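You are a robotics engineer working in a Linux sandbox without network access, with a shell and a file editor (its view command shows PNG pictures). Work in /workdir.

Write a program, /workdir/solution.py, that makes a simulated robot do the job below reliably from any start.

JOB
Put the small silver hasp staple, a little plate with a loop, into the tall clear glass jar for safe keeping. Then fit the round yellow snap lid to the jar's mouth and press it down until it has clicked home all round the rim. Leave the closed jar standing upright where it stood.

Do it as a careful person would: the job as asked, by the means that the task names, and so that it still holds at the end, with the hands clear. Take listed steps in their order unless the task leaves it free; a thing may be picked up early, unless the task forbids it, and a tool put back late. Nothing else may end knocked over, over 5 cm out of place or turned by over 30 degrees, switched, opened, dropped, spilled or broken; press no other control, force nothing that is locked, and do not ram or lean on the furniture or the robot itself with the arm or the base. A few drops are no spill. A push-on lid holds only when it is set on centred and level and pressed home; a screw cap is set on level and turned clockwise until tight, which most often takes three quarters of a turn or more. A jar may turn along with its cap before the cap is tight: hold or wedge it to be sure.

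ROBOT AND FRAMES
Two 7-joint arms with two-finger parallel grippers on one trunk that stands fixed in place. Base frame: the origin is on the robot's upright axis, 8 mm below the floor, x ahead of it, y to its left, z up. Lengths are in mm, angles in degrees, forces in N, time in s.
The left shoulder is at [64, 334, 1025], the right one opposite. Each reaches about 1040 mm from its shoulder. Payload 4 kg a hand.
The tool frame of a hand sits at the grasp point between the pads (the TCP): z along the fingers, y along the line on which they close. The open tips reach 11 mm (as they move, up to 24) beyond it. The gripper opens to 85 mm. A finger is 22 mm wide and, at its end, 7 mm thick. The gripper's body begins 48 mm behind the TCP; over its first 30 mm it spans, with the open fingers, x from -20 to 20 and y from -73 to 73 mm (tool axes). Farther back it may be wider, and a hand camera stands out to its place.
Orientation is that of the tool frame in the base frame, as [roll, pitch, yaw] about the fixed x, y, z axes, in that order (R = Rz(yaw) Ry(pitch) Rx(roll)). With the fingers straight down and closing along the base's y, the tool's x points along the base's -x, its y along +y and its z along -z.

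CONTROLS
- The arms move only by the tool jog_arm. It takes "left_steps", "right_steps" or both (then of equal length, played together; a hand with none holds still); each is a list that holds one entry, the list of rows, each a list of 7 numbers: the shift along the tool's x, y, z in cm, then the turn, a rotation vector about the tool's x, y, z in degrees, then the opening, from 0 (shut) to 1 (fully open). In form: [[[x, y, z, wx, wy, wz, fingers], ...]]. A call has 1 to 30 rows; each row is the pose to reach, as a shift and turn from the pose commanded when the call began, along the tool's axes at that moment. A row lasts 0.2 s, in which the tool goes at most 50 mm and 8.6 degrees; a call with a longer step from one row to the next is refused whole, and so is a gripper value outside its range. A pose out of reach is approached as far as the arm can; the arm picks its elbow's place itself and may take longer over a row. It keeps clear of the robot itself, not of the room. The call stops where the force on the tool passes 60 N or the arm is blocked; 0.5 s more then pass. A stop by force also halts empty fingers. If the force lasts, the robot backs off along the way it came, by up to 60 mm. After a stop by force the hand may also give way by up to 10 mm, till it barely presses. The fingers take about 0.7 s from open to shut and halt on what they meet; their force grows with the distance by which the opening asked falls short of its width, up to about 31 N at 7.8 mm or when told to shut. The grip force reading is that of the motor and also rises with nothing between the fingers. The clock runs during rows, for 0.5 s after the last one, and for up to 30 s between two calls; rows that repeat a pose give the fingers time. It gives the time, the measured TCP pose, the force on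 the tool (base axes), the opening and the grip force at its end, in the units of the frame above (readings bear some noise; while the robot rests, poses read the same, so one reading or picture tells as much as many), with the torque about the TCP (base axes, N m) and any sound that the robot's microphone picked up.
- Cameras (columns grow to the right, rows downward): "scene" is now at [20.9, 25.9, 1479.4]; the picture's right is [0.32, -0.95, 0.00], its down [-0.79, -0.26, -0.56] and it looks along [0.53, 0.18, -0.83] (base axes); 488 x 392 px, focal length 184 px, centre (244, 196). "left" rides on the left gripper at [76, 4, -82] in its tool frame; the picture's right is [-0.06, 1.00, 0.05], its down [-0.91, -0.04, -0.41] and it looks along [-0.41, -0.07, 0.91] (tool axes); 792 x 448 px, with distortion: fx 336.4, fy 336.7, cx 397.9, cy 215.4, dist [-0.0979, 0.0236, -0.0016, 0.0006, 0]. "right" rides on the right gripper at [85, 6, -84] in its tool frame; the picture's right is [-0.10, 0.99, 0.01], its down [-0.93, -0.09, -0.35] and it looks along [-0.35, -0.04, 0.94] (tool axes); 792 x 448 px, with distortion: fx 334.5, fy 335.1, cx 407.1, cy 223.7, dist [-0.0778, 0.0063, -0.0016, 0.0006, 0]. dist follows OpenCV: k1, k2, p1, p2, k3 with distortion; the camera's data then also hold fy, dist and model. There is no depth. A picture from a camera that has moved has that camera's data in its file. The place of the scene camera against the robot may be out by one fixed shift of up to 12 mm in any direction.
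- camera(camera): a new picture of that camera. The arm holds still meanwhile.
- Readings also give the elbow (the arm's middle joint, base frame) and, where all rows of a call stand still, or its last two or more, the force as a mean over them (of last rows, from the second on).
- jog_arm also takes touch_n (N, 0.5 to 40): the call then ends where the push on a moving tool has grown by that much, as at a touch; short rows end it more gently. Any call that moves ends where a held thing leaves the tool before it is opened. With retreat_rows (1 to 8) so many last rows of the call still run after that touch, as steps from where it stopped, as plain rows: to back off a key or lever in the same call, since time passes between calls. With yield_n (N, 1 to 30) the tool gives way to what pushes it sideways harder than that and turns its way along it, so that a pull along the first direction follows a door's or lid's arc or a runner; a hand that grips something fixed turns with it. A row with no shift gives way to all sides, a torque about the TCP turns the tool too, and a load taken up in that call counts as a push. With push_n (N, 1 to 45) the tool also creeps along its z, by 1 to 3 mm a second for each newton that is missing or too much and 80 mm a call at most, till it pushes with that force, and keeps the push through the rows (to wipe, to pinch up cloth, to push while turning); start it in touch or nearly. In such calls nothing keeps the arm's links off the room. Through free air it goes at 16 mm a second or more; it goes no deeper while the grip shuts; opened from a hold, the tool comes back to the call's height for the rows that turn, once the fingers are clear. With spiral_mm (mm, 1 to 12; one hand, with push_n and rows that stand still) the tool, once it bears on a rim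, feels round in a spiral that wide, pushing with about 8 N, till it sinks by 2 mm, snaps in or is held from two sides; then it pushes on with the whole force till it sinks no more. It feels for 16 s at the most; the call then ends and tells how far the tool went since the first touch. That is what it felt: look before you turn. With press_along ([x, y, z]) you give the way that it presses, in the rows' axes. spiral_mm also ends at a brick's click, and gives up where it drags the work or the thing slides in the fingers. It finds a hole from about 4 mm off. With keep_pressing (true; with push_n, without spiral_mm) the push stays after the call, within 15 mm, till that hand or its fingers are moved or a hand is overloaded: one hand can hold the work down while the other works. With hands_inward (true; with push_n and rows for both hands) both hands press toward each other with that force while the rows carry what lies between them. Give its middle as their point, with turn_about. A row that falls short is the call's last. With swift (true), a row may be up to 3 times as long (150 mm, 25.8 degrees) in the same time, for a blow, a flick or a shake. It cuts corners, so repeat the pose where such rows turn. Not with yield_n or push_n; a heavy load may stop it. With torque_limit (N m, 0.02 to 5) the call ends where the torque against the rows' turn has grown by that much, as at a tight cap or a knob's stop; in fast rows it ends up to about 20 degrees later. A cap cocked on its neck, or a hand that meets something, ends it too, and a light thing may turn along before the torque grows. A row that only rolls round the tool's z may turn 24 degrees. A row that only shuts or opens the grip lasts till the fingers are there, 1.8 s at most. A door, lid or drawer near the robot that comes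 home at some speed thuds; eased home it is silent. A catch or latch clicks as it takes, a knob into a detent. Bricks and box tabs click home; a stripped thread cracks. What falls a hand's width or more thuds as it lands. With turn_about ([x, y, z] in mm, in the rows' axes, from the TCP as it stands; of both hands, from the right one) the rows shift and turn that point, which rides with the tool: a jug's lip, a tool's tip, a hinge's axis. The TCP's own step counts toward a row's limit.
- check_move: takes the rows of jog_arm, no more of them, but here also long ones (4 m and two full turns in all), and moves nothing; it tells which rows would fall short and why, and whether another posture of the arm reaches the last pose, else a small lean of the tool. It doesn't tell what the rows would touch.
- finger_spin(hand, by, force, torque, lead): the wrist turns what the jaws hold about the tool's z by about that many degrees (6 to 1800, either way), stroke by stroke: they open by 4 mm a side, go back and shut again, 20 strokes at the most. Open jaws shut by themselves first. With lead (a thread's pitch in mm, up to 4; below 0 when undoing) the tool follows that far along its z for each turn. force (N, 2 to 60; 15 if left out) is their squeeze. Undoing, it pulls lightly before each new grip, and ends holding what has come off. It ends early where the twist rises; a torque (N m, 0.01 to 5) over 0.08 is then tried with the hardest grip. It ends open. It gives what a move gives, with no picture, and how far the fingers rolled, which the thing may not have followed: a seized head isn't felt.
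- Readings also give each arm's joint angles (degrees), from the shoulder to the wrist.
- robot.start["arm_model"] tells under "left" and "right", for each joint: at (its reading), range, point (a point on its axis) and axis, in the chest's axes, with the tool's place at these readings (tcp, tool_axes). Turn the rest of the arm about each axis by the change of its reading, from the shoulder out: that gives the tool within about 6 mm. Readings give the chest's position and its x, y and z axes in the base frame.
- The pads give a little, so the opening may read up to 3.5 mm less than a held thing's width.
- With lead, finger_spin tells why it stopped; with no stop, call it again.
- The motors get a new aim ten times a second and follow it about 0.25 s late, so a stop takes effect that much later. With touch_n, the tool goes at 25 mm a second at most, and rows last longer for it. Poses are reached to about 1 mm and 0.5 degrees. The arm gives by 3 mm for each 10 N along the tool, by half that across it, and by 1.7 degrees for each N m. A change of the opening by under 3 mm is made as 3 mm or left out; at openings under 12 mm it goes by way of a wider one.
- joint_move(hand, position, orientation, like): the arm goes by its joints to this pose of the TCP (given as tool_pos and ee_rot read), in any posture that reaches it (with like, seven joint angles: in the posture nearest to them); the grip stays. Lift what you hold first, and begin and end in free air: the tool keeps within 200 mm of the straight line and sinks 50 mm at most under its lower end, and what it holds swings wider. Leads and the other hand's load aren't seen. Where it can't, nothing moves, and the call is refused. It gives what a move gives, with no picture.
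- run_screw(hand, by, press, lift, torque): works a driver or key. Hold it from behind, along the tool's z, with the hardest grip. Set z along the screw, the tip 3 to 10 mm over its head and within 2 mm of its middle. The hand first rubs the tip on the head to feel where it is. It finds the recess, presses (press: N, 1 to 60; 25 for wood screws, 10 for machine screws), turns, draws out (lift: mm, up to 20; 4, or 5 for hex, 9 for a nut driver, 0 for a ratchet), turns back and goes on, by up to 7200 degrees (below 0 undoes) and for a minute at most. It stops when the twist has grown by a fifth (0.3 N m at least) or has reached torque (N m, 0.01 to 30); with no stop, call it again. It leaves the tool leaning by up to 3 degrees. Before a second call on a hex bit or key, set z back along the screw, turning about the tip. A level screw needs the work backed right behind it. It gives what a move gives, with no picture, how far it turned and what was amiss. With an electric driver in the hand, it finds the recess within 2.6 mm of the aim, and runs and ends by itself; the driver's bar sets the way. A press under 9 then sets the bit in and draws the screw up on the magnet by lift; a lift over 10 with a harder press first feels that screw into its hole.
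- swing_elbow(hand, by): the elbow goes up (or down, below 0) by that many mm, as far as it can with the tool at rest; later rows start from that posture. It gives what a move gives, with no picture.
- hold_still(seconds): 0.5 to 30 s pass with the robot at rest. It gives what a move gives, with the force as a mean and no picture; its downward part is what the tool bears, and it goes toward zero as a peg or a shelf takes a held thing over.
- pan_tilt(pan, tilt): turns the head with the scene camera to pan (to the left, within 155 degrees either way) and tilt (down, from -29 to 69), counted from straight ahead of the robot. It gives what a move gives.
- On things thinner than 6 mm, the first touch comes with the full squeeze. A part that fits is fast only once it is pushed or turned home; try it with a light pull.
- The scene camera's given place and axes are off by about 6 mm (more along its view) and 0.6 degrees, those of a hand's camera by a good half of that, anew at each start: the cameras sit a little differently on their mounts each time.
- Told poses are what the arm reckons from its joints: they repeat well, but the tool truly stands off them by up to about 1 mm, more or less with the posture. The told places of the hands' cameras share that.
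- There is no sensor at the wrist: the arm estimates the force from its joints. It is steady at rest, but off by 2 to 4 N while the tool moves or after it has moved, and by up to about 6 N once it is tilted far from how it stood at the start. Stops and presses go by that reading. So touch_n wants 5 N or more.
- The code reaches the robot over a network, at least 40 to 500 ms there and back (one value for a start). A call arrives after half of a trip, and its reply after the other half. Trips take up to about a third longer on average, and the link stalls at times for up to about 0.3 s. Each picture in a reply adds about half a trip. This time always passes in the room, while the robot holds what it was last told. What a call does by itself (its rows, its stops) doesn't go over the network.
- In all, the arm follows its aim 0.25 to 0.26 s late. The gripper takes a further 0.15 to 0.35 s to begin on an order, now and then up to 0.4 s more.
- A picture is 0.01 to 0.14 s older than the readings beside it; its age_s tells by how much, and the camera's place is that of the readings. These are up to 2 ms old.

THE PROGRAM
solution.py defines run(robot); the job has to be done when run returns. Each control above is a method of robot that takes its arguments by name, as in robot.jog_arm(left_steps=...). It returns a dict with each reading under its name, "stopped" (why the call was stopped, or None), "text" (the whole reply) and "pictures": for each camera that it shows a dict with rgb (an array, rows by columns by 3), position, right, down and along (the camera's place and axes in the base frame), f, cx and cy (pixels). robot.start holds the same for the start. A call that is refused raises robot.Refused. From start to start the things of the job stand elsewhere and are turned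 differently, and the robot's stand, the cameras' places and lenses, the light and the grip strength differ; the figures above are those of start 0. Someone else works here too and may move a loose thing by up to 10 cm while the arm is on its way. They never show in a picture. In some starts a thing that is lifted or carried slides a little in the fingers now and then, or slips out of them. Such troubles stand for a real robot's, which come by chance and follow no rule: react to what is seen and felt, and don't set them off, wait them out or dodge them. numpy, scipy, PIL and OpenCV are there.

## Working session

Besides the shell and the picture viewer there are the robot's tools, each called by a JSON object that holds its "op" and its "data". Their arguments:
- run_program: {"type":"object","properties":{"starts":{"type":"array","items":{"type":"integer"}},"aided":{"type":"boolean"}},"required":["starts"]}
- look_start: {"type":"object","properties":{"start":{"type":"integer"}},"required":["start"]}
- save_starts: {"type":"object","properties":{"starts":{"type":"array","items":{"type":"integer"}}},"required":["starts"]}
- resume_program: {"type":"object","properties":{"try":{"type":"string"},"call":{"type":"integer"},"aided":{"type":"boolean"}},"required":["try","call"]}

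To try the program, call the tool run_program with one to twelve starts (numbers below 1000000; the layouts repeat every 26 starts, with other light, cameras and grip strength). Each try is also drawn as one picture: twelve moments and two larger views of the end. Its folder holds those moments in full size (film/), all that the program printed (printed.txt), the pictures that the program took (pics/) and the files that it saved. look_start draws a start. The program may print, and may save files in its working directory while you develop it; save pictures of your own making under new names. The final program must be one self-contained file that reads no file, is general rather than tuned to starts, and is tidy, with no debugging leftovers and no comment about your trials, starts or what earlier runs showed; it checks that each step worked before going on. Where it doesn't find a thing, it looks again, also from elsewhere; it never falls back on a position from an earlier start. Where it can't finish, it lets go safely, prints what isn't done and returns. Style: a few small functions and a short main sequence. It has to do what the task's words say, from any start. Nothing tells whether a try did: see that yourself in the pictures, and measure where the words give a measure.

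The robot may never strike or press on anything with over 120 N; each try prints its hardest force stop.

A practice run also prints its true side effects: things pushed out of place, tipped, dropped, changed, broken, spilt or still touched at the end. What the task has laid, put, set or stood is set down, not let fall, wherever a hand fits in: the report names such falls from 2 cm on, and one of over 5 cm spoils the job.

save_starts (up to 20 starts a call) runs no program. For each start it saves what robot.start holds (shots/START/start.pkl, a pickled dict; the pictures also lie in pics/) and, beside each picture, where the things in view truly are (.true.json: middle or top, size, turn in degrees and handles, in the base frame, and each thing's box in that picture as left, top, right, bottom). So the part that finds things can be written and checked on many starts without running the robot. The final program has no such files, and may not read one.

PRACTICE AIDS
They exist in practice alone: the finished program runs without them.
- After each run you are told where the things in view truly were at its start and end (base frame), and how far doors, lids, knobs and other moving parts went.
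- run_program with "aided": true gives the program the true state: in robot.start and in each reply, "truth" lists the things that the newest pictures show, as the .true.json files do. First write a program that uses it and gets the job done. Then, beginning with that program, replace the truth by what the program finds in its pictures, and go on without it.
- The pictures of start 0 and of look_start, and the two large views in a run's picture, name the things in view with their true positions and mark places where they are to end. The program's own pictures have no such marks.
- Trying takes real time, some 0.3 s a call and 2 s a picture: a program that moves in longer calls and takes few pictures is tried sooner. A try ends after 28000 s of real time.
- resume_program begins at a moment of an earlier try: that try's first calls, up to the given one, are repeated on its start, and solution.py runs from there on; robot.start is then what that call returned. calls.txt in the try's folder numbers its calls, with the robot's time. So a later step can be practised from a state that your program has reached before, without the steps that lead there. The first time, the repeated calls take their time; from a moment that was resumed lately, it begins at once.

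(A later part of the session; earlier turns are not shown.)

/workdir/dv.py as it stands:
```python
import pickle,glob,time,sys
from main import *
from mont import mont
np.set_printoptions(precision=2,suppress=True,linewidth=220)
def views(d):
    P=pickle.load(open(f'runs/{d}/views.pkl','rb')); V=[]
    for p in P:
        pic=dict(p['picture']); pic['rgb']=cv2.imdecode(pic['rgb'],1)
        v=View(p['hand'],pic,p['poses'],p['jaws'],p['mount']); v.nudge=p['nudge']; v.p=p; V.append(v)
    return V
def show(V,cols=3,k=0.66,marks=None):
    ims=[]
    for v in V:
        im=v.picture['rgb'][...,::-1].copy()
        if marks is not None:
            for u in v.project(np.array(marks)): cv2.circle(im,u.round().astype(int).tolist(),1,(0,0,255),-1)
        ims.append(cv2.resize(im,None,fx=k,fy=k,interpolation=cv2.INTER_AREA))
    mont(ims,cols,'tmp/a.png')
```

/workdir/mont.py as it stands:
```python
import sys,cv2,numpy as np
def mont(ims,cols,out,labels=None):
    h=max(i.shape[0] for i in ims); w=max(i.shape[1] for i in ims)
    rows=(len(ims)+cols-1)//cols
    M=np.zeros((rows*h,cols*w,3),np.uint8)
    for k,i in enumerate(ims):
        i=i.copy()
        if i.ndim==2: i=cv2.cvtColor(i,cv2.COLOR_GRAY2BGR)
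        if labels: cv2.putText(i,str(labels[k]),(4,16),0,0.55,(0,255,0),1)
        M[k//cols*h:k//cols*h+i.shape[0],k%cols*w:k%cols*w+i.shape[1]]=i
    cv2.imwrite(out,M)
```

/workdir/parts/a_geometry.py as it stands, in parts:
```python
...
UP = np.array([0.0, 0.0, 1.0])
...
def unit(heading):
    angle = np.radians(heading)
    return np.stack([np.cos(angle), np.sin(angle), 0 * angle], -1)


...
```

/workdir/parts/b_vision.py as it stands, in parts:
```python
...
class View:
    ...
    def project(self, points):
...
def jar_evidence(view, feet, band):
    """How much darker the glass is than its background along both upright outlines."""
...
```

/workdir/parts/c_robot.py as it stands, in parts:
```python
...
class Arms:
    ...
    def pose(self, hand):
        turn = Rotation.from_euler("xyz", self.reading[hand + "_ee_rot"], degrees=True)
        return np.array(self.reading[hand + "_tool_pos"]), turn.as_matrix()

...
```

{"op": "run_program", "data": {"starts": [1,13,7,25], "aided": true}}

```text
start 1: the program ran to its end; ended at 278 s after 102 calls; force stops 0; side effects: none; picture: runs/016_start1/film.png
truly, at the start (base frame, mm): hasp staple middle [777.0, 283.0, 785.0], turned 75.0 degrees; glass storage jar middle [737.0, -33.0, 856.0], turned -55.0 degrees
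truly, at the end (base frame, mm): hasp staple middle [749.0, -39.0, 790.0], turned 62.0 degrees; glass storage jar middle [737.0, -33.0, 856.0], turned -55.0 degrees; small tin middle [778.0, 687.0, 804.0], turned -96.0 degrees; steel backing bar middle [957.0, 451.0, 788.0], turned -96.0 degrees; old punched disc middle [916.0, 316.0, 775.0], turned -58.0 degrees; punched disc middle [913.0, 299.0, 775.0], turned -58.0 degrees; old punched disc middle [932.0, 320.0, 775.0], turned -91.0 degrees; punched disc middle [841.0, 213.0, 775.0], turned -68.0 degrees; old punched disc middle [923.0, 293.0, 775.0], turned 130.0 degrees; punched disc middle [942.0, 306.0, 775.0], turned -85.0 degrees; old punched disc middle [923.0, 278.0, 775.0], turned -27.0 degrees; old punched disc middle [863.0, 213.0, 775.0], turned -87.0 degrees; punched disc middle [952.0, 314.0, 775.0], turned -65.0 degrees; old punched disc middle [961.0, 321.0, 775.0], turned -79.0 degrees; punched disc middle [912.0, 246.0, 775.0], turned -80.0 degrees; lid middle [737.0, -33.0, 942.0], turned -94.0 degrees
truly, parts that move: front bolt guide slides from 29 (shut) to 85 (open) mm: 41.4 at the start, 29.2 to 41.4 on the way, 29.2 at the end; hinge leaf turns from 0 (shut) to -180 (open) degrees: 0 at the start, 0 to 0 on the way, 0 at the end; hinge leaf turns from 0 (shut) to -180 (open) degrees: -14.5 at the start, -14.5 to -14.5 on the way, -14.5 at the end; hinge leaf turns from 0 (shut) to -180 (open) degrees: 0 at the start, 0 to 0 on the way, 0 at the end; hinge leaf turns from 0 (shut) to -180 (open) degrees: -86.8 at the start, -86.8 to -86.8 on the way, -86.8 at the end; hinge leaf turns from 0 (shut) to -180 (open) degrees: 0 at the start, 0 to 0 on the way, 0 at the end; hinge leaf turns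 from 0 (shut) to -180 (open) degrees: 0 at the start, 0 to 0 on the way, 0 at the end; hinge leaf turns from 0 (shut) to -180 (open) degrees: 0 at the start, 0 to 0 on the way, 0 at the end
Done: the staple is in the jar and the lid has snapped home.
(array([736.69, -32.81, 928.17]), array([-0.02, -0.02,  0.  ])) [735.94 -32.81 774.17]

start 13: the program ran to its end; ended at 545 s after 178 calls; force stops 0; side effects: none; picture: runs/016_start13/film.png
truly, at the start (base frame, mm): hasp staple middle [872.0, 35.0, 791.0], turned -174.0 degrees; glass storage jar middle [763.0, -179.0, 862.0], turned -79.0 degrees
truly, at the end (base frame, mm): hasp staple middle [777.0, -190.0, 796.0], turned -126.0 degrees; glass storage jar middle [763.0, -179.0, 862.0], turned -79.0 degrees; lid middle [701.0, -361.0, 793.0], turned -66.0 degrees; small tin middle [779.0, 631.0, 810.0], turned -96.0 degrees; steel backing bar middle [960.0, 397.0, 794.0], turned -96.0 degrees
truly, parts that move: kitchen scale tare button slides from 0 (shut) to 2 (open) mm: -0 at the start, -0 to -0 on the way, -0 at the end; hinge leaf turns from 0 (shut) to -180 (open) degrees: 0 at the start, 0 to 0 on the way, 0 at the end; hinge leaf turns from 0 (shut) to -180 (open) degrees: 0 at the start, 0 to 0 on the way, 0 at the end; hinge leaf turns from 0 (shut) to -180 (open) degrees: 0 at the start, 0 to 0 on the way, 0 at the end; hinge leaf turns from 0 (shut) to -180 (open) degrees: 0 at the start, 0 to 0 on the way, 0 at the end; hinge leaf turns from 0 (shut) to -180 (open) degrees: -87.9 at the start, -87.9 to -87.9 on the way, -87.9 at the end; hinge leaf turns from 0 (shut) to -180 (open) degrees: 0 at the start, 0 to 0 on the way, 0 at the end; hinge leaf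 turns from 0 (shut) to -180 (open) degrees: -16.9 at the start, -16.9 to -16.9 on the way, -16.9 at the end
close_jar: the jar has moved
close_jar: the jar has moved
close_jar: the jar has moved
close_jar: the jar has moved
close_jar: the jar has moved
close_jar: the jar has moved
Not done: the staple is in the jar, but the lid is not pressed home.

start 7: the program crashed; ended at 319 s after 120 calls; force stops 0; side effects: none; picture: runs/016_start7/film.png
truly, at the start (base frame, mm): hasp staple middle [813.0, 90.0, 781.0], turned -28.0 degrees; glass storage jar middle [715.0, 57.0, 852.0], turned -66.0 degrees
truly, at the end (base frame, mm): hasp staple middle [704.0, 61.0, 786.0], turned 67.0 degrees; glass storage jar middle [715.0, 57.0, 852.0], turned -67.0 degrees; lid middle [715.0, 57.0, 937.0], turned -114.0 degrees; old punched disc middle [810.0, 395.0, 771.0], turned 19.0 degrees; old punched disc middle [795.0, 343.0, 771.0], turned -62.0 degrees; old punched disc middle [848.0, 432.0, 771.0], turned -18.0 degrees; old punched disc middle [825.0, 354.0, 771.0], turned -46.0 degrees; punched disc middle [854.0, 446.0, 771.0], turned -48.0 degrees; old punched disc middle [855.0, 463.0, 771.0], turned -48.0 degrees; punched disc middle [853.0, 414.0, 771.0], turned -56.0 degrees; old punched disc middle [856.0, 424.0, 771.0], turned -45.0 degrees; punched disc middle [853.0, 403.0, 771.0], turned -44.0 degrees; old punched disc middle [851.0, 389.0, 771.0], turned -50.0 degrees; punched disc middle [824.0, 339.0, 771.0], turned 5.0 degrees; punched disc middle [863.0, 456.0, 771.0], turned 2.0 degrees; old punched disc middle [848.0, 375.0, 771.0], turned -6.0 degrees
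truly, parts that move: hinge leaf turns from 0 (shut) to -180 (open) degrees: 0 at the start, 0 to 0 on the way, 0 at the end; hinge leaf turns from 0 (shut) to -180 (open) degrees: 0 at the start, 0 to 0 on the way, 0 at the end; hinge leaf turns from 0 (shut) to -180 (open) degrees: -58.9 at the start, -58.9 to -58.9 on the way, -58.9 at the end; hinge leaf turns from 0 (shut) to -180 (open) degrees: -86.8 at the start, -86.8 to -86.8 on the way, -86.8 at the end; hinge leaf turns from 0 (shut) to -180 (open) degrees: 0 at the start, 0 to 0 on the way, 0 at the end; hinge leaf turns from 0 (shut) to -180 (open) degrees: 0 at the start, 0 to 0 on the way, 0 at the end; hinge leaf turns from 0 (shut) to -180 (open) degrees: -19.7 at the start, -19.7 to -19.7 on the way, -19.7 at the end; hinge leaf turns from 0 (shut) to -180 (open) degrees: 0 at the start, 0 to 0 on the way, 0 at the end
Done: the staple is in the jar and the lid has snapped home.
(array([714.25,  56.19, 926.04]), array([0.02, 0.02, 0.  ])) [715.    57.19 770.04]
Traceback (most recent call last):
  File "solution.py", line 836, in run
    try: _run(robot)
         ~~~~^^^^^^^
  File "solution.py", line 783, in run
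    scene.survey()
    ~~~~~~~~~~~~^^
  File "solution.py", line 446, in survey
    raise self.missing("jar")
<run_path>.Setback: the jar is not seen where it was sought

start 25: the program ran to its end; ended at 752 s after 258 calls; force stops 0; side effects: none; picture: runs/016_start25/film.png
truly, at the start (base frame, mm): hasp staple middle [784.0, -13.0, 792.0], turned -166.0 degrees; glass storage jar middle [688.0, -102.0, 863.0], turned 80.0 degrees
truly, at the end (base frame, mm): hasp staple middle [683.0, -97.0, 797.0], turned -122.0 degrees; glass storage jar middle [688.0, -102.0, 863.0], turned 80.0 degrees; lid middle [642.0, -232.0, 794.0], turned 24.0 degrees; steel backing bar middle [895.0, 479.0, 794.0], turned -96.0 degrees; small tin middle [714.0, 713.0, 811.0], turned -96.0 degrees; sheet offcut middle [794.0, -664.0, 787.0], turned -104.0 degrees; spare bolt guide middle [936.0, -554.0, 786.0], turned -21.0 degrees; front bolt guide middle [959.0, -588.0, 830.0], slid to 41.4 (shut 29.0, open 85.0); rivet snap middle [892.0, -651.0, 796.0], turned 143.0 degrees; spare bolt guide middle [964.0, -512.0, 787.0], turned 0.0 degrees; spare bolt guide middle [952.0, -648.0, 843.0], turned -75.0 degrees; front bolt guide middle [961.0, -598.0, 814.0], slid to 29.0 (shut 29.0, open 85.0); spare bolt guide middle [984.0, -577.0, 819.0], turned -18.0 degrees; front bolt guide middle [952.0, -668.0, 837.0], slid to 46.4 (shut 29.0, open 85.0); sliding bolt middle [988.0, -634.0, 835.0], turned 163.0 degrees; ball-pein hammer middle [926.0, -487.0, 794.0], turned 33.0 degrees
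truly, parts that move: hinge leaf turns from 0 (shut) to -180 (open) degrees: 0 at the start, 0 to 0 on the way, 0 at the end; front bolt guide slides from 29 (shut) to 85 (open) mm: 41.4 at the start, 29 to 46.4 on the way, 46.4 at the end; hinge leaf turns from 0 (shut) to -180 (open) degrees: -86.6 at the start, -86.6 to -86.6 on the way, -86.6 at the end; hinge leaf turns from 0 (shut) to -180 (open) degrees: 0 at the start, 0 to 0 on the way, 0 at the end; hinge leaf turns from 0 (shut) to -180 (open) degrees: 0 at the start, 0 to 0 on the way, 0 at the end; hinge leaf turns from 0 (shut) to -180 (open) degrees: 0 at the start, 0 to 0 on the way, 0 at the end; hinge leaf turns from 0 (shut) to -180 (open) degrees: -58.2 at the start, -58.2 to -58.2 on the way, -58.2 at the end; left drawer slides from 0 (shut) to 330 (open) mm: 0 at the start, 0 to 0 on the way, 0 at the end
stow_staple: the staple is not seen where it was sought
close_jar: the lid is not between the hands
close_jar: the lid is not seen where it was sought
close_jar: the lid is not between the hands
close_jar: the lid is not between the hands
close_jar: the lid is not between the hands
close_jar: the lid is not between the hands
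Not done: the staple is in the jar, but the lid is not pressed home.
```

```bash
cd /workdir; cat > lg.sh <<'E'
# usage: lg.sh run from-pattern n
grep -v '   pic\|fit_staple find\|calibrate' runs/$1/log.txt | sed 's/np.float[0-9]*//g; s/; the commanded pose.*//' | awk "/$2/{f=1} f" | head -${3:-60} | cut -c1-170
E
sh lg.sh 016_start25 plan_slide 100
```

```text
   plan_slide slide_lid/close_jar [ 640.25 -237.5   780.92]
   plan_reach slide_lid/close_jar ('right', 10, array([ 0.42, -0.  , -0.91]))
229.8 slide_lid/close_jar {'jaws': 0} True  
      l [ 669.1  470.3 1060.3] err [-0.9  0.3  0.3] hd -65 F [-0.3, -1.3, -1.1] op 0.0 [-59  66 -73  53   2  77  80]
      r [ 695.5 -237.1 1032.1] err [-0.5  0.4 -0.4] hd 10 F [-2.0, -1.1, -0.5] op 0.0 [ 25  31  30  76 -23  54  18]
238.1 slide_lid/close_jar {'step': 10, 'touch_n': 10} True  
      r [ 695.7 -237.3  841.8] err [-0.3  0.2 -0.7] hd 10 F [0.1, 1.1, -0.4] op 0.0 [ 19  43  19  91 -33  26  30]
240.4 slide_lid/close_jar {'step': 2, 'touch_n': 6} False stopped in row 8 (right hand): the force on the tool changed by as much as was asked
      r [ 696.2 -237.5  833.2] err [ 0.2  0.  16.7] hd 10 F [-5.6, -0.4, 1.3] op 0.0 [ 19  44  18  92 -33  24  30]
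241.6 slide_lid/close_jar {'step': 3, 'give': 40} True  
      r [ 696.3 -237.4  833.1] err [0.1 0.1 7.9] hd 10 F [-8.3, 0.0, 10.1] op 0.0 [ 18  44  18  92 -34  24  30]
244.3 slide_lid/close_jar {'step': 6, 'give': 40} True  
      r [ 644.3 -237.9  833.1] err [ 4.1 -0.4  7.9] hd 10 F [2.0, 0.2, 6.7] op 0.0 [ 18  38  13 103 -35  16  33]
247.1 back_off/rise {'step': 20} True  
      l [ 669.4  469.9 1059.9] err [-0.6 -0.1 -0.1] hd -65 F [-1.3, -1.7, -1.7] op 0.0 [-59  66 -73  53   2  78  81]
      r [ 639.4 -237.5 1020.9] err [-0.8  0.  -0. ] hd 10 F [-0.5, 1.7, -1.8] op 0.0 [ 30  24  31  89 -21  46  18]
248.7 rise/slide_lid/close_jar {'jaws': 85} True  
      l [ 669.4  469.9 1060. ] err [-0.6 -0.1  0. ] hd -65 F [-1.4, -1.6, -1.7] op 85.1 [-59  66 -73  53   2  78  81]
      r [ 639.3 -237.7 1020.8] err [-0.9 -0.2 -0.1] hd 10 F [-0.2, 2.4, -1.3] op 85.1 [ 30  24  31  89 -21  46  18]
259.5 unfold/survey/close_jar {} True  
      l [ 539.9  380.2 1090.4] err [-0.1  0.2  0.4] hd -5 F [0.4, -0.4, -0.1] op 85.1 [-10  -3   7 124 -63  19  76]
      r [ 540.3 -160.1 1089.8] err [ 0.3 -0.1 -0.2] hd 10 F [-1.1, -2.2, 1.1] op 85.1 [ 42   0  15 121  61  16 -72]
      TRUTH lid [640.0, -240.0, 794.0] 0 -102.0
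277.9 unfold/survey/close_jar {} True  
      l [ 629.9  179.7 1070.2] err [-0.1 -0.3  0.2] hd 20 F [-0.6, 1.1, -0.3] op 85.1 [ 42  20  17  92  36  44 -69]
      r [ 700.1 -299.8 1049.8] err [ 0.1  0.2 -0.2] hd 70 F [-4.5, 1.1, -0.7] op 85.1 [-42  53 -47  65 -24  65  91]
295.9 unfold/survey/close_jar {} True  
      l [ 700.   520.1 1050. ] err [0.  0.1 0. ] hd -70 F [0.1, -1.1, -0.6] op 85.1 [-44  73 -67  16   4 104  86]
      r [ 630.    50.2 1070.4] err [0.  0.2 0.4] hd -20 F [-1.8, 0.8, -2.6] op 85.1 [ 74  49  60  59  -8  64 -54]
   search jar_evidence survey/close_jar [ 687.19 -101.25  780.67] [] 0.51
   search lid_evidence fit_level_lid/survey/close_jar [ 639.38 -238.12  780.67] [0. 0.] 0.34
   search lid_evidence fit_level_lid/survey/close_jar [665.31 -82.5  945.54] [0. 0.] 0.02
   plan_carry close_jar (array([-48, 108]), array([-54, 102]))
303.7 reach_round_lid/fit_lid {'jaws': 60} True  
      l [ 590.4 -184.4 1009.6] err [-0.4 -0.2 -0.2] hd -48 F [-1.8, 0.2, -0.5] op 60.5 [38 35 -8 82  1 18  5]
      r [ 661.8 -307.9 1009.7] err [-0.  -0.7 -0.1] hd 108 F [-2.7, 0.8, 0.0] op 60.5 [-21  69 -43  18  -4 114 104]
   check_jar [1.18 1.28]
   search lid_evidence fit_level_lid/reach_round_lid/fit_lid [ 639.38 -238.12  780.67] [0. 0.] 0.64
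313.0 reach_round_lid/fit_lid {'step': 8, 'touch_n': 10} True  
      l [ 590.4 -183.8  805.9] err [-0.4  0.4  0.1] hd -48 F [-0.3, -1.6, 1.7] op 60.5 [38 53 -6 91  2 -9  5]
      r [ 662.3 -307.6  805.3] err [ 0.5 -0.4 -0.5] hd 108 F [-2.4, 0.3, -0.1] op 60.5 [-25  79 -40  37   0  91 116]
   search lid_evidence fit_near_lid/reach_round_lid/fit_lid [ 639.12 -240.38  779.67] [0.78 0.  ] 0.65
315.6 reach_round_lid/fit_lid/close_jar {'step': 4, 'rest': 2} True  
      l [ 597.5 -194.6  804.6] err [-0.4 -0.  -0.2] hd -48 F [-0.9, -0.5, 0.3] op 60.5 [39 54 -6 88  2 -8  5]
      r [ 658.5 -299.   804.9] err [ 0.3 -0.   0.1] hd 108 F [-3.2, -0.8, -0.7] op 60.5 [-26  78 -40  40   0  89 115]
317.2 move/fit_lid/close_jar {'step': 4, 'rest': 2, 'give': 40} True  
      l [ 599.7 -199.   804.5] err [-2.9  3.3 -0.3] hd -48 F [-6.7, 6.1, 2.6] op 61.4 [40 55 -5 87  2 -6  5]
      r [ 657.6 -297.8  806. ] err [ 3.7 -6.7  1.2] hd 108 F [5.3, -5.7, -1.3] op 60.8 [-26  77 -40  42  -1  87 114]
   felt [ 639.71 -241.84  781.16] squeeze 10.7 pressure 8.6 idle -0.4 trim 0.5
318.5 move/fit_lid/close_jar {'step': 4, 'rest': 2, 'give': 40} True  
      l [ 600.1 -199.3  804.5] err [-3.8  5.3 -0.8] hd -48 F [-8.9, 9.6, 2.8] op 61.4 [40 55 -5 87  1 -6  5]
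      r [ 657.5 -297.7  805.5] err [ 5.  -8.9  1.1] hd 108 F [8.1, -9.3, -2.0] op 61.1 [-27  76 -41  44  -1  86 114]
   felt [ 640.14 -241.93  780.86] squeeze 10.7 pressure 12.9 idle -0.4 trim 0.8
320.7 move/fit_lid/close_jar {'step': 4, 'rest': 2, 'give': 40} True  
      l [ 599.7 -198.8  820.5] err [-4.2  5.8 -5.1] hd -48 F [-8.2, 7.7, -1.2] op 62.1 [40 53 -5 86  1 -3  5]
      r [ 657.  -296.8  825.7] err [ 4.5 -8.   1.6] hd 108 F [5.0, -6.7, -0.7] op 61.1 [-27  75 -41  44  -1  87 114]
   felt [ 639.53 -241.05  798.97] squeeze 12.5 pressure 10.0 idle -0.4 trim 2.6
324.1 move/carry/fit_lid {'step': 15, 'rest': 2, 'give': 40} True  
      l [ 600.4 -200.2  993.2] err [-4.4  5.9 -4.2] hd -48 F [-13.5, 12.7, -1.3] op 62.1 [39 39 -7 78  1 20  5]
      r [ 656.5 -299.1  993. ] err [  4.9 -11.9   0.7] hd 108 F [10.6, -12.9, -1.2] op 60.2 [-25  65 -43  32  -5 104 104]
   felt [ 639.58 -242.81  968.83] squeeze 9.7 pressure 17.6 idle -0.4 trim 2.4
328.0 move/carry/fit_lid {'step': 15, 'rest': 2, 'give': 40} False stopped in row 8 (right hand): the held thing left the tool
      l [ 626.4 -126.5  995.4] err [-3.   5.9 -1.8] hd -51 F [0.3, -1.9, 0.3] op 58.9 [ 22  37 -20  83   0  19  17]
      r [ 680.1 -231.9  992.7] err [  5.7 -11.2   0.3] hd 105 F [-1.9, -2.1, -0.6] op 58.2 [-19  65 -42  33  -6  98  98]
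   felt [ 665.56 -172.82  969.4 ] squeeze 17.5 pressure 0.0 idle -0.4 trim 1.4
329.4 move/carry/fit_lid {'step': 15, 'rest': 2, 'give': 40} True  ['heard: thud']
      l [ 632.5 -138.7  995.2] err [-0.5  0.6 -1.1] hd -51 F [-1.7, 0.2, 0.0] op 58.9 [ 24  38 -19  81   0  19  17]
      r [ 670.9 -214.3  993.2] err [ 0.  -0.6 -0.2] hd 105 F [-1.5, 0.8, 0.1] op 61.1 [-18  64 -43  35  -7  97  98]
330.9 back_off/release {'step': 4} True  
      l [ 624.8 -129.5  994.6] err [-0.1 -0.1 -0.6] hd -51 F [0.3, -0.9, -0.4] op 58.9 [ 22  37 -20  84   0  18  18]
      r [ 674.3 -225.9  993.2] err [ 0.3 -0.   0. ] hd 105 F [-3.3, 1.8, -1.0] op 61.1 [-18  65 -43  32  -6  99  99]
331.9 back_off/rise {'step': 20} True  
      l [ 624.1 -129.1 1020.7] err [-0.8  0.3  0. ] hd -51 F [0.8, -0.5, -0.8] op 58.9 [ 22  35 -20  82   0  21  17]
      r [ 673.9 -226.  1021.3] err [-0.1 -0.1  0.6] hd 105 F [-1.3, 1.4, -0.5] op 61.1 [-17  64 -43  28  -7 103  97]
333.4 rise {'jaws': 85} True  
      l [ 624.3 -129.4 1019.6] err [-0.6 -0.  -1.1] hd -51 F [0.4, -1.0, 0.5] op 84.8 [ 22  35 -20  82   0  21  17]
      r [ 673.9 -225.9 1020.9] err [-0.1 -0.   0.2] hd 105 F [-2.0, -0.1, -0.3] op 85.1 [-17  64 -43  28  -7 103  97]
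347.4 unfold/survey {} True  
      l [ 540.   380.3 1090.1] err [0.  0.3 0.1] hd -5 F [0.0, -1.2, -0.7] op 84.8 [ -5  -3  11 125 -63  18  76]
      r [ 540.2 -160.4 1090.1] err [ 0.2 -0.4  0.1] hd 10 F [-1.9, 1.2, -0.4] op 85.1 [ 34   0   6 121  63  16 -73]
366.9 unfold/survey {} True  
      l [ 630.1  180.  1070.1] err [0.1 0.  0.1] hd 20 F [-1.3, 0.2, 0.7] op 84.8 [ 43  20  18  93  36  43 -69]
      r [ 699.7 -299.9 1049.9] err [-0.3  0.1 -0.1] hd 70 F [-3.9, 1.6, 0.5] op 85.1 [-42  53 -47  64 -24  65  90]
384.9 unfold/survey {} True  
      l [ 700.5  519.9 1050.3] err [ 0.5 -0.1  0.3] hd -70 F [-0.8, -0.4, 0.3] op 84.8 [-44  73 -65  14   3 104  86]
      r [ 629.8   50.1 1069.6] err [-0.2  0.1 -0.4] hd -20 F [-1.4, -0.6, -0.1] op 85.1 [ 74  49  60  58  -8  64 -54]
   search jar_evidence survey [ 686.88 -101.25  780.52] [] 0.61
   search lid_evidence fit_level_lid/survey [ 695.   -210.    780.52] [0. 0.] 0.4
   search lid_evidence fit_level_lid/survey [665.   -76.25 941.02] [0. 0.] 0.05
   plan_slide slide_lid/close_jar [ 639.   -224.    780.52]
   plan_reach slide_lid/close_jar ('right', 20, array([ 0.57, -0.  , -0.82]))
393.4 slide_lid/close_jar {'jaws': 0} True  
      l [ 670.   470.4 1059.8] err [ 0.   0.4 -0.2] hd -65 F [-0.1, -1.6, 0.2] op 0.0 [-59  66 -73  53   2  78  81]
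      r [ 690.3 -211.7 1032.8] err [-0.1 -0.   1.1] hd 20 F [-2.3, 0.4, -2.2] op 0.0 [ 4 25 -5 88 -9 34 19]
401.6 slide_lid/close_jar {'step': 10, 'touch_n': 10} True  
      r [ 690.5 -211.6  841.2] err [ 0.1  0.1 -0.5] hd 20 F [-2.5, 0.0, -0.7] op 0.0 [  0  42 -11 101 -10   4  24]
403.8 slide_lid/close_jar {'step': 2, 'touch_n': 6} False stopped in row 8 (right hand): the force on the tool changed by as much as was asked
      r [ 690.  -211.8  832.7] err [-0.4 -0.1 17. ] hd 20 F [-1.5, -0.9, 2.5] op 0.0 [ -1  42 -12 102 -10   2  24]
405.1 slide_lid/close_jar {'step': 3, 'give': 40} True  
      r [ 690.2 -211.6  832.6] err [0.2 0.2 7.9] hd 20 F [-7.8, -1.7, 13.1] op 0.0 [ -1  43 -12 102 -10   2  24]
```

```bash
cd /workdir && sh lg.sh 016_start1 press_lid 40; grep -h check_jar runs/016*/log.txt | tr -d '\n'; grep -h "search jar" runs/016*/log.txt | awk '{printf "%s ",$NF}'; sh lg.sh 016_start7 press_lid 200 | grep -v '^      [lr]'; sh lg.sh 016_start13 plan_slide 22
```

```text
201.4 press_lid/close_jar {'step': 10} True  
      l [703.2  29.4 993. ] err [-0.3  0.  -0.1] hd -63 F [1.5, 1.6, -0.8] op 61.2 [-20  71 -92  74  65  53  10]
      r [ 734.4 -104.   992.4] err [-0.5  0.2 -0.6] hd 90 F [-0.2, -2.3, -4.3] op 61.2 [-11  65 -50  35   0  79  79]
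202.6 press_lid/close_jar {'jaws': 44, 'step': 15} True  
      l [724.6   1.1 995.2] err [-0.4 -0.1 -0.2] hd -63 F [1.8, 0.4, 0.2] op 44.4 [-18  74 -93  71  68  49  11]
      r [741.7 -69.9 995. ] err [-0.4  0.  -0.4] hd 90 F [1.6, -3.2, -2.7] op 44.4 [ -9  68 -52  33  -2  78  79]
204.5 press_lid/close_jar {'step': 4, 'rest': 2} True  
      l [725.    1.  982.5] err [-0.  -0.2  0.1] hd -63 F [2.6, -0.9, 1.1] op 44.4 [-18  75 -92  72  68  47  11]
      r [741.7 -69.8 982.3] err [-0.4  0.1 -0.1] hd 90 F [1.2, -1.8, -3.8] op 44.4 [-10  68 -52  35  -2  76  80]
206.2 press_lid/close_jar {'step': 3, 'rest': 2, 'give': 80} True  
      l [724.1   0.8 977.8] err [-0.9 -0.5  1.4] hd -63 F [2.6, 0.6, 2.6] op 44.4 [-18  75 -92  73  68  47  11]
      r [742.4 -70.3 978.4] err [-0.1 -0.3  2. ] hd 90 F [1.6, -2.7, -1.1] op 44.4 [-10  69 -52  35  -2  76  81]
207.9 press_lid/close_jar {'step': 3, 'rest': 2, 'give': 80} True  
      l [724.8   1.3 977.2] err [-1.1 -0.3  6.8] hd -63 F [1.9, 0.6, 9.3] op 44.4 [-19  76 -92  73  68  46  11]
      r [742.  -70.2 978.2] err [-0.1 -0.6  7.8] hd 90 F [1.7, -3.6, 4.7] op 44.4 [-10  69 -52  35  -2  75  81]
209.6 press_lid/close_jar {'step': 3, 'rest': 2, 'give': 80} True  ['heard: snap']
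      l [724.8   1.1 976.3] err [-1.2 -0.6 11.9] hd -63 F [1.0, 2.2, 14.6] op 44.9 [-19  76 -92  74  69  45  11]
      r [742.3 -70.5 977.1] err [ 0.2 -1.  12.7] hd 90 F [1.1, -5.7, 10.6] op 44.9 [-10  69 -52  36  -2  75  81]
211.3 press_lid/close_jar {'step': 3, 'rest': 2, 'give': 80} True  
      l [724.9   1.3 976.2] err [-1.1 -0.7 17.8] hd -63 F [0.3, 3.1, 20.9] op 44.9 [-19  76 -92  74  69  45  11]
      r [742.1 -70.5 976.9] err [ 0.3 -1.4 18.5] hd 90 F [0.4, -6.6, 16.9] op 45.1 [-10  69 -52  36  -3  75  81]
213.7 press_lid/close_jar {'step': 3, 'rest': 2, 'give': 80} True  
      l [724.6   1.1 976.3] err [-1.2 -1.1 23.9] hd -63 F [-1.0, 2.3, 27.1] op 42.8 [-19  76 -92  74  70  44  10]
      r [740.7 -69.2 977.6] err [-0.9 -0.5 25.2] hd 90 F [-1.0, -5.3, 24.0] op 34.8 [-11  69 -52  37  -3  74  82]
215.9 back_off/press_lid {'step': 4} False stopped in row 9 (left hand): the held thing left the tool
      l [725.    1.4 985. ] err [ -0.    0.2 -10.4] hd -63 F [1.3, 0.2, -0.7] op 45.1 [-18  75 -92  72  68  47  11]
      r [742.2 -70.3 986.1] err [ 0.1 -0.4 -9.3] hd 90 F [1.7, -2.7, -1.3] op 45.1 [-10  68 -51  35  -2  76  80]
217.2 back_off/press_lid {'step': 4} True  
      l [724.6   1.7 995.2] err [-0.4  0.5 -0.2] hd -63 F [1.4, 2.2, -1.6] op 45.1 [-18  74 -93  72  67  48  11]
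      r [742.2 -69.7 995.8] err [0.1 0.2 0.4] hd 90 F [0.5, -3.7, -4.7] op 45.1 [ -9  68 -51  33  -2  78  79]
218.1 back_off/rise {'step': 20} True  
      l [ 724.6    0.6 1014.1] err [-0.4 -0.6 -0.1] hd -63 F [-0.2, 0.8, -0.4] op 45.1 [-18  72 -94  70  66  50  12]
      r [ 742.2  -69.7 1013.4] err [ 0.1  0.2 -0.8] hd 90 F [1.1, -1.5, -4.1] op 45.1 [ -8  67 -51  31  -3  80  78]
219.6 rise {'jaws': 85} True  
      l [ 725.     1.1 1014.3] err [-0.  -0.1  0.1] hd -63 F [-0.1, 0.7, -0.4] op 85.2 [-18  72 -94  70  66  50  12]
      r [ 742.3  -69.5 1013.9] err [ 0.2  0.4 -0.3] hd 90 F [1.4, -1.2, -3.8] op 85.2 [ -8  67 -51  31  -3  80  78]
      TRUTH lid [737.0, -33.0, 942.0] 0 -94.0
   search lid_evidence fit_near_lid [736.69 -32.81 928.17] [-1.56 -1.56] 0.59
234.7 unfold/survey {} True  
      l [ 520.   310.  1089.8] err [ 0.   0.  -0.2] hd -5 F [0.9, 0.6, -0.2] op 85.2 [-20  -7 -17 128 -49  11  52]
   check_jar [1.56 1.56]   check_jar [0.98 1.  ]   check_jar [0.97 1.  ]   check_jar [0.59 0.72]   check_jar [1.43 2.  ]   check_jar [0.58 1.  ]   check_jar [0.34 0.97]   check_jar [0.11 0.78]   check_jar [0.14 0.78]   check_jar [0.13 0.78]   check_jar [0.11 0.78]   check_jar [0.06 0.78]   check_jar [0.02 0.81]   check_jar [1.07 1.62]   check_jar [0.52 1.5 ]   check_jar [0.95 1.  ]   check_jar [0.94 1.  ]   check_jar [1.18 1.28]   check_jar [1.22 1.34]   check_jar [1.25 1.34]   check_jar [1.21 1.34]   check_jar [1.24 1.31]   check_jar [0.73 1.16]   check_jar [0.7 1. ]   check_jar [0.67 1.  ]   check_jar [0.22 0.94]0.71 0.7 0.67 0.59 0.58 0.63 0.63 0.62 0.64 0.63 0.63 0.6 0.63 0.63 0.51 0.61 0.5 0.49 0.49 0.5 0.48 0.45 0.42 0.44 0.25 255.2 press_lid/close_jar {'step': 10} True  
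256.4 press_lid/close_jar {'jaws': 44, 'step': 15} True  
258.1 press_lid/close_jar {'step': 4, 'rest': 2} True  
259.7 press_lid/close_jar {'step': 3, 'rest': 2, 'give': 80} True  
261.3 press_lid/close_jar {'step': 3, 'rest': 2, 'give': 80} True  
262.9 press_lid/close_jar {'step': 3, 'rest': 2, 'give': 80} True  ['heard: snap']
264.4 press_lid/close_jar {'step': 3, 'rest': 2, 'give': 80} True  
266.0 press_lid/close_jar {'step': 3, 'rest': 2, 'give': 80} True  
269.0 back_off/press_lid {'step': 4} True  
270.0 back_off/rise {'step': 20} True  
271.9 rise {'jaws': 85} True  
      TRUTH glass storage jar [715.0, 57.0, 852.0] 0 -67.0
      TRUTH lid [715.0, 57.0, 937.0] 0 -114.0
   search lid_evidence fit_near_lid [714.25  56.19 926.04] [1.56 2.34] 0.69
286.3 unfold/survey {} True  
      TRUTH hasp staple [704.0, 61.0, 786.0] 0 67.0
302.0 unfold/survey {} True  
319.1 unfold/survey {} True  
   search jar_evidence survey [714.38  56.88 769.76] [] 0.25
   plan_slide slide_lid/close_jar [ 700.   -361.75  780.67]
   plan_reach slide_lid/close_jar ('right', 0, array([ 0.42, -0.  , -0.91]))
154.1 slide_lid/close_jar {'jaws': 0} True  
      l [ 669.8  470.5 1060.6] err [-0.2  0.5  0.6] hd -65 F [0.1, 0.1, -0.7] op 0.0 [ -57   84 -118   53   48   87   58]
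      r [ 769.9 -333.6 1032.7] err [0.2 0.1 0.4] hd 0 F [-0.9, 0.8, -0.1] op 0.0 [ 10  40  23  58 -19  60  11]
162.4 slide_lid/close_jar {'step': 10, 'touch_n': 10} True  
      r [ 769.7 -334.4  841.6] err [-0.  -0.6 -0.7] hd 0 F [0.2, 0.2, 1.1] op 0.0 [  9  50  18  76 -25  33  18]
164.9 slide_lid/close_jar {'step': 2, 'touch_n': 6} False stopped in row 9 (right hand): the force on the tool changed by as much as was asked
      r [ 769.9 -333.3  831.6] err [ 0.2  0.4 15.3] hd 0 F [0.2, 0.6, 1.7] op 0.0 [  8  51  17  76 -25  31  18]
166.1 slide_lid/close_jar {'step': 3, 'give': 40} True  
      r [ 770.6 -333.6  831.6] err [ 0.7 -0.3  8. ] hd 0 F [-3.1, 1.3, 11.7] op 0.0 [  8  51  17  76 -25  31  18]
169.4 slide_lid/close_jar {'step': 6, 'give': 40} True  
      r [ 702.8 -361.8  831.5] err [ 2.9 -0.5  7.9] hd 0 F [1.2, 1.0, 9.1] op 0.0 [  3  43  11  92 -26  21  25]
172.0 back_off/rise {'step': 20} True  
      l [ 670.   470.  1060.6] err [0.  0.  0.6] hd -65 F [-0.8, -0.6, 0.0] op 0.0 [ -57   84 -118   53   48   87   58]
      r [ 700.3 -362.4 1020.3] err [ 0.4 -1.1 -0.4] hd 0 F [0.3, 0.6, -1.9] op 0.0 [  8  30  20  77 -17  50  15]
173.9 rise/slide_lid/close_jar {'jaws': 85} True  
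      l [ 669.9  470.1 1060.6] err [-0.1  0.1  0.6] hd -65 F [-0.9, -0.4, -0.1] op 85.3 [ -57   84 -118   53   48   87   58]
      r [ 700.5 -362.8 1020.8] err [ 0.6 -1.5  0.1] hd 0 F [0.1, 0.6, -1.6] op 85.3 [  8  30  20  77 -17  50  15]
184.1 unfold/survey/close_jar {} True  
      l [ 520.4  309.9 1090.5] err [ 0.4 -0.1  0.5] hd -5 F [-0.8, -1.3, -0.9] op 85.3 [-21  -7 -17 127 -48  11  51]
      r [ 520.  -230.1 1090.2] err [ 0.  -0.1  0.2] hd 10 F [0.3, 0.6, -0.7] op 85.3 [ 27  -6  11 127  38   9 -40]
```

```bash
cd /workdir && grep -v '   pic' runs/016_start25/log.txt | sed 's/; the commanded pose.*//' | awk '/^405.1/{f=1} f' | awk '/^[0-9]/{p=($2 ~ /^move/)} p||/TRUTH|plan_carry|fit_level_lid.survey/' | cut -c1-150
```

```text
      TRUTH lid [644.0, -227.0, 794.0] 180 25.0
   search lid_evidence fit_level_lid/survey/close_jar [ 643.12 -225.    780.41] [0. 0.] 0.29
   search lid_evidence fit_level_lid/survey/close_jar [ 676.25 -115.62  938.41] [0. 0.] 0.04
   search lid_evidence fit_level_lid/survey [ 642.5  -226.25  780.36] [0. 0.] 0.34
   search lid_evidence fit_level_lid/survey [ 692.81 -111.88  945.86] [0. 0.] 0.05
   plan_carry close_jar (array([-45, 108]), array([-51, 102]))
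525.5 move/fit_lid/close_jar {'step': 4, 'rest': 2, 'give': 40} True  
      l [ 603.8 -188.9  805.3] err [-0.5  2.3  0.8] hd -45 F [-4.3, 3.6, 2.0] op 60.5 [ 47  54   7  88  33  -9 -35]
      r [ 658.9 -281.   805.8] err [ 1.4 -2.9  1.3] hd 108 F [0.7, -2.1, -1.2] op 60.2 [-26  78 -46  43   4  86 112]
   felt [ 642.72 -227.95  781.38] squeeze 12.7 pressure 5.2 idle -1.5 trim 0.1
526.9 move/fit_lid/close_jar {'step': 4, 'rest': 2, 'give': 40} True  
      l [ 605.  -190.3  805.3] err [-1.8  4.9  0.6] hd -45 F [-8.5, 8.9, 4.6] op 60.8 [ 47  54   6  88  33  -8 -35]
      r [ 659.2 -279.8  806.7] err [ 4.1 -5.7  2.3] hd 108 F [4.3, -7.8, 0.0] op 60.5 [-27  77 -46  44   4  84 111]
   search lid_evidence fit_level_lid/survey [ 642.5  -228.12  780.34] [0. 0.] 0.33
   search lid_evidence fit_level_lid/survey [ 692.81 -111.56  945.84] [0. 0.] 0.04
   plan_carry close_jar (array([-45, 108]), array([-51, 102]))
597.1 move/fit_lid/close_jar {'step': 4, 'rest': 2, 'give': 40} True  
      l [ 604.  -190.6  805.3] err [-0.2  2.9  0.8] hd -45 F [-4.8, 4.0, 2.1] op 60.5 [ 47  54   7  88  38  -8 -40]
      r [ 659.3 -282.5  806.6] err [ 1.9 -2.2  2.1] hd 108 F [1.8, -1.5, 0.2] op 60.2 [-26  78 -46  42   4  86 112]
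   felt [ 642.83 -229.61  781.78] squeeze 12.4 pressure 5.7 idle -1.6 trim 0.5
598.6 move/fit_lid/close_jar {'step': 4, 'rest': 2, 'give': 40} True  
      l [ 605.4 -192.5  805.6] err [-1.1  4.7  0.6] hd -45 F [-7.8, 7.9, 3.2] op 60.8 [ 47  54   6  87  38  -7 -40]
      r [ 659.4 -282.4  807.1] err [ 4.3 -5.8  3.1] hd 108 F [2.9, -6.1, 2.6] op 60.5 [-27  78 -46  44   4  85 112]
   search lid_evidence fit_level_lid/survey [ 642.5  -230.62  780.29] [0. 0.] 0.33
   search lid_evidence fit_level_lid/survey [ 692.81 -112.81  945.79] [0. 0.] 0.05
   plan_carry close_jar (array([-45, 108]), array([-51, 102]))
668.3 move/fit_lid/close_jar {'step': 4, 'rest': 2, 'give': 40} True  
      l [ 603.  -192.4  804.9] err [-0.8  2.8  0.4] hd -45 F [-4.8, 4.1, 3.4] op 60.5 [ 48  54   7  88  34  -8 -37]
      r [ 658.6 -284.5  805.8] err [ 1.6 -2.4  1.3] hd 108 F [1.0, -4.2, -0.7] op 60.2 [-27  78 -46  43   4  86 112]
   felt [ 642.22 -231.41  781.24] squeeze 12.6 pressure 5.3 idle -0.2 trim 0.3
669.7 move/fit_lid/close_jar {'step': 4, 'rest': 2, 'give': 40} True  
      l [ 604.4 -194.4  805. ] err [-1.8  4.8  0.2] hd -45 F [-8.0, 8.6, 4.0] op 60.8 [ 47  54   6  87  34  -7 -37]
      r [ 658.7 -284.3  806.8] err [ 4.1 -6.2  2.6] hd 108 F [4.2, -6.9, 2.4] op 60.5 [-27  78 -46  44   4  85 112]
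   search lid_evidence fit_level_lid/survey [ 641.25 -233.12  780.17] [0. 0.] 0.31
   search lid_evidence fit_level_lid/survey [ 711.56 -122.81  947.54] [0. 0.] 0.07
   plan_carry close_jar (array([-45, 108]), array([-51, 102]))
738.0 move/fit_lid/close_jar {'step': 4, 'rest': 2, 'give': 40} True  
      l [ 602.7 -195.5  805.1] err [-0.1  2.2  0.8] hd -45 F [-5.6, 3.9, 2.8] op 60.5 [ 47  54   6  87  34  -7 -36]
      r [ 657.7 -287.2  806.2] err [ 1.7 -2.6  1.9] hd 108 F [0.8, -6.3, 1.6] op 60.2 [-27  78 -46  43   4  86 112]
   felt [ 641.5  -234.38  781.43] squeeze 12.2 pressure 6.0 idle 0.0 trim 0.4
739.4 move/fit_lid/close_jar {'step': 4, 'rest': 2, 'give': 40} True  
      l [ 603.3 -196.2  805.4] err [-1.7  5.1  0.7] hd -45 F [-8.6, 7.8, 3.7] op 60.8 [ 47  54   5  87  34  -6 -36]
      r [ 657.6 -286.7  806.4] err [ 3.8 -5.7  2.4] hd 108 F [3.8, -6.8, 1.4] op 60.5 [-27  77 -46  44   4  85 112]
   felt [ 641.89 -234.45  781.66] squeeze 14.3 pressure 9.4 idle 0.0 trim 0.7
741.7 move/fit_lid/close_jar {'step': 4, 'rest': 2, 'give': 40} True  
      l [ 604.4 -199.2  821.6] err [-1.7  3.9 -3.4] hd -45 F [-4.9, 4.0, -1.3] op 60.8 [ 45  53   3  86  35  -4 -36]
      r [ 655.5 -283.7  823.9] err [ 2.8 -4.5  0.3] hd 108 F [1.5, -3.2, -2.5] op 60.5 [-27  76 -46  45   3  86 111]
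```

View /workdir/runs/016_start25/film.png

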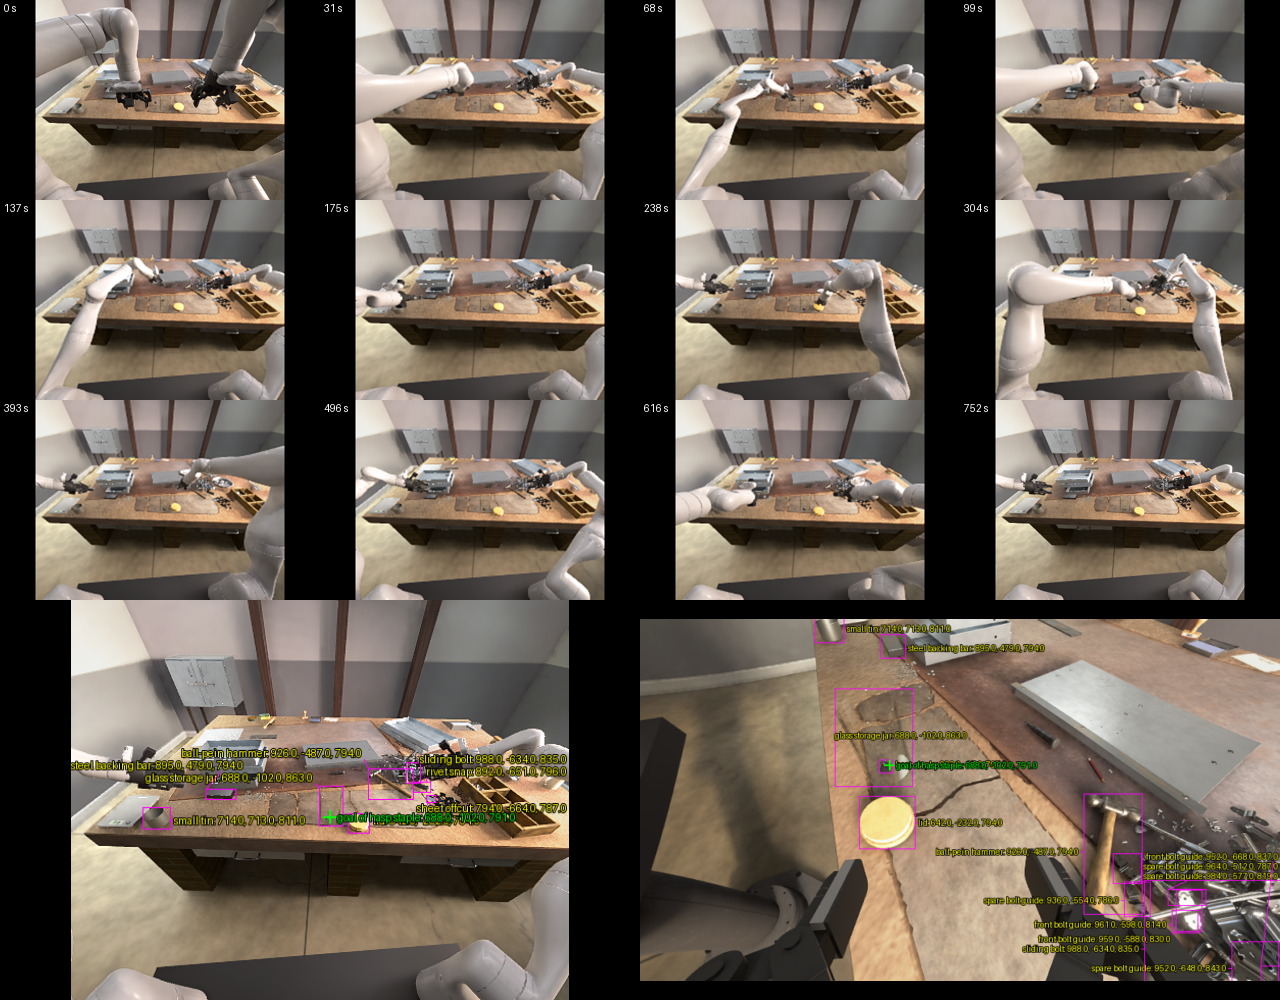

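```bash
cd /workdir && cat > t12.py <<'E'
from dv import *
V=views('016_start7'); W=V[-6:]; J=W[0].p['jar']
U=views('016_start13'); X=[v for v in U if v.p['who'].startswith('reach_round')][:2]; X+=[v for v in U if v.p['who'].startswith('lower')][-1:]
ims=[]
for v in W+X:
    J=v.p['jar']; im=v.picture['rgb'][...,::-1].copy(); im[v.free==0]//=2
    for u in v.project(np.vstack([J+z*UP+50*unit(np.arange(0,360,20)) for z in (0,164)])): cv2.circle(im,u.round().astype(int).tolist(),1,(0,0,255),-1)
    print([np.array(jar_evidence(v,J[None],b))[:,0] for b in (4,3,2,1)])
    ims.append(cv2.resize(im,None,fx=.8,fy=.8,interpolation=cv2.INTER_AREA))
mont(ims,3,'tmp/a.png')
E
python3 t12.py
```

```text
[array([0.6, 1. ], dtype=float32), array([0.44, 1.  ], dtype=float32), array([0.36, 1.  ], dtype=float32), array([0.25, 1.  ], dtype=float32)]
[array([0.61, 1.  ], dtype=float32), array([0.35, 1.  ], dtype=float32), array([0.21, 1.  ], dtype=float32), array([0.08, 1.  ], dtype=float32)]
[array([-0.46,  0.5 ], dtype=float32), array([-0.44,  0.53], dtype=float32), array([-0.39,  0.52], dtype=float32), array([-0.25,  0.53], dtype=float32)]
[array([0.7, 1. ], dtype=float32), array([0.67, 1.  ], dtype=float32), array([0.59, 1.  ], dtype=float32), array([0.38, 1.  ], dtype=float32)]
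[array([0.94, 1.  ], dtype=float32), array([0.96, 1.  ], dtype=float32), array([0.87, 1.  ], dtype=float32), array([0.68, 1.  ], dtype=float32)]
[array([0.14, 0.5 ], dtype=float32), array([0.19, 0.5 ], dtype=float32), array([0.23, 0.5 ], dtype=float32), array([0.2, 0.5], dtype=float32)]
[array([0., 0.], dtype=float32), array([0., 0.], dtype=float32), array([0., 0.], dtype=float32), array([0., 0.], dtype=float32)]
[array([0.17, 0.79], dtype=float32), array([0.1 , 0.78], dtype=float32), array([0.02, 0.78], dtype=float32), array([0.23, 0.79], dtype=float32)]
[array([0.42, 0.96], dtype=float32), array([0.33, 0.97], dtype=float32), array([0.25, 0.98], dtype=float32), array([0.1, 1. ], dtype=float32)]
```

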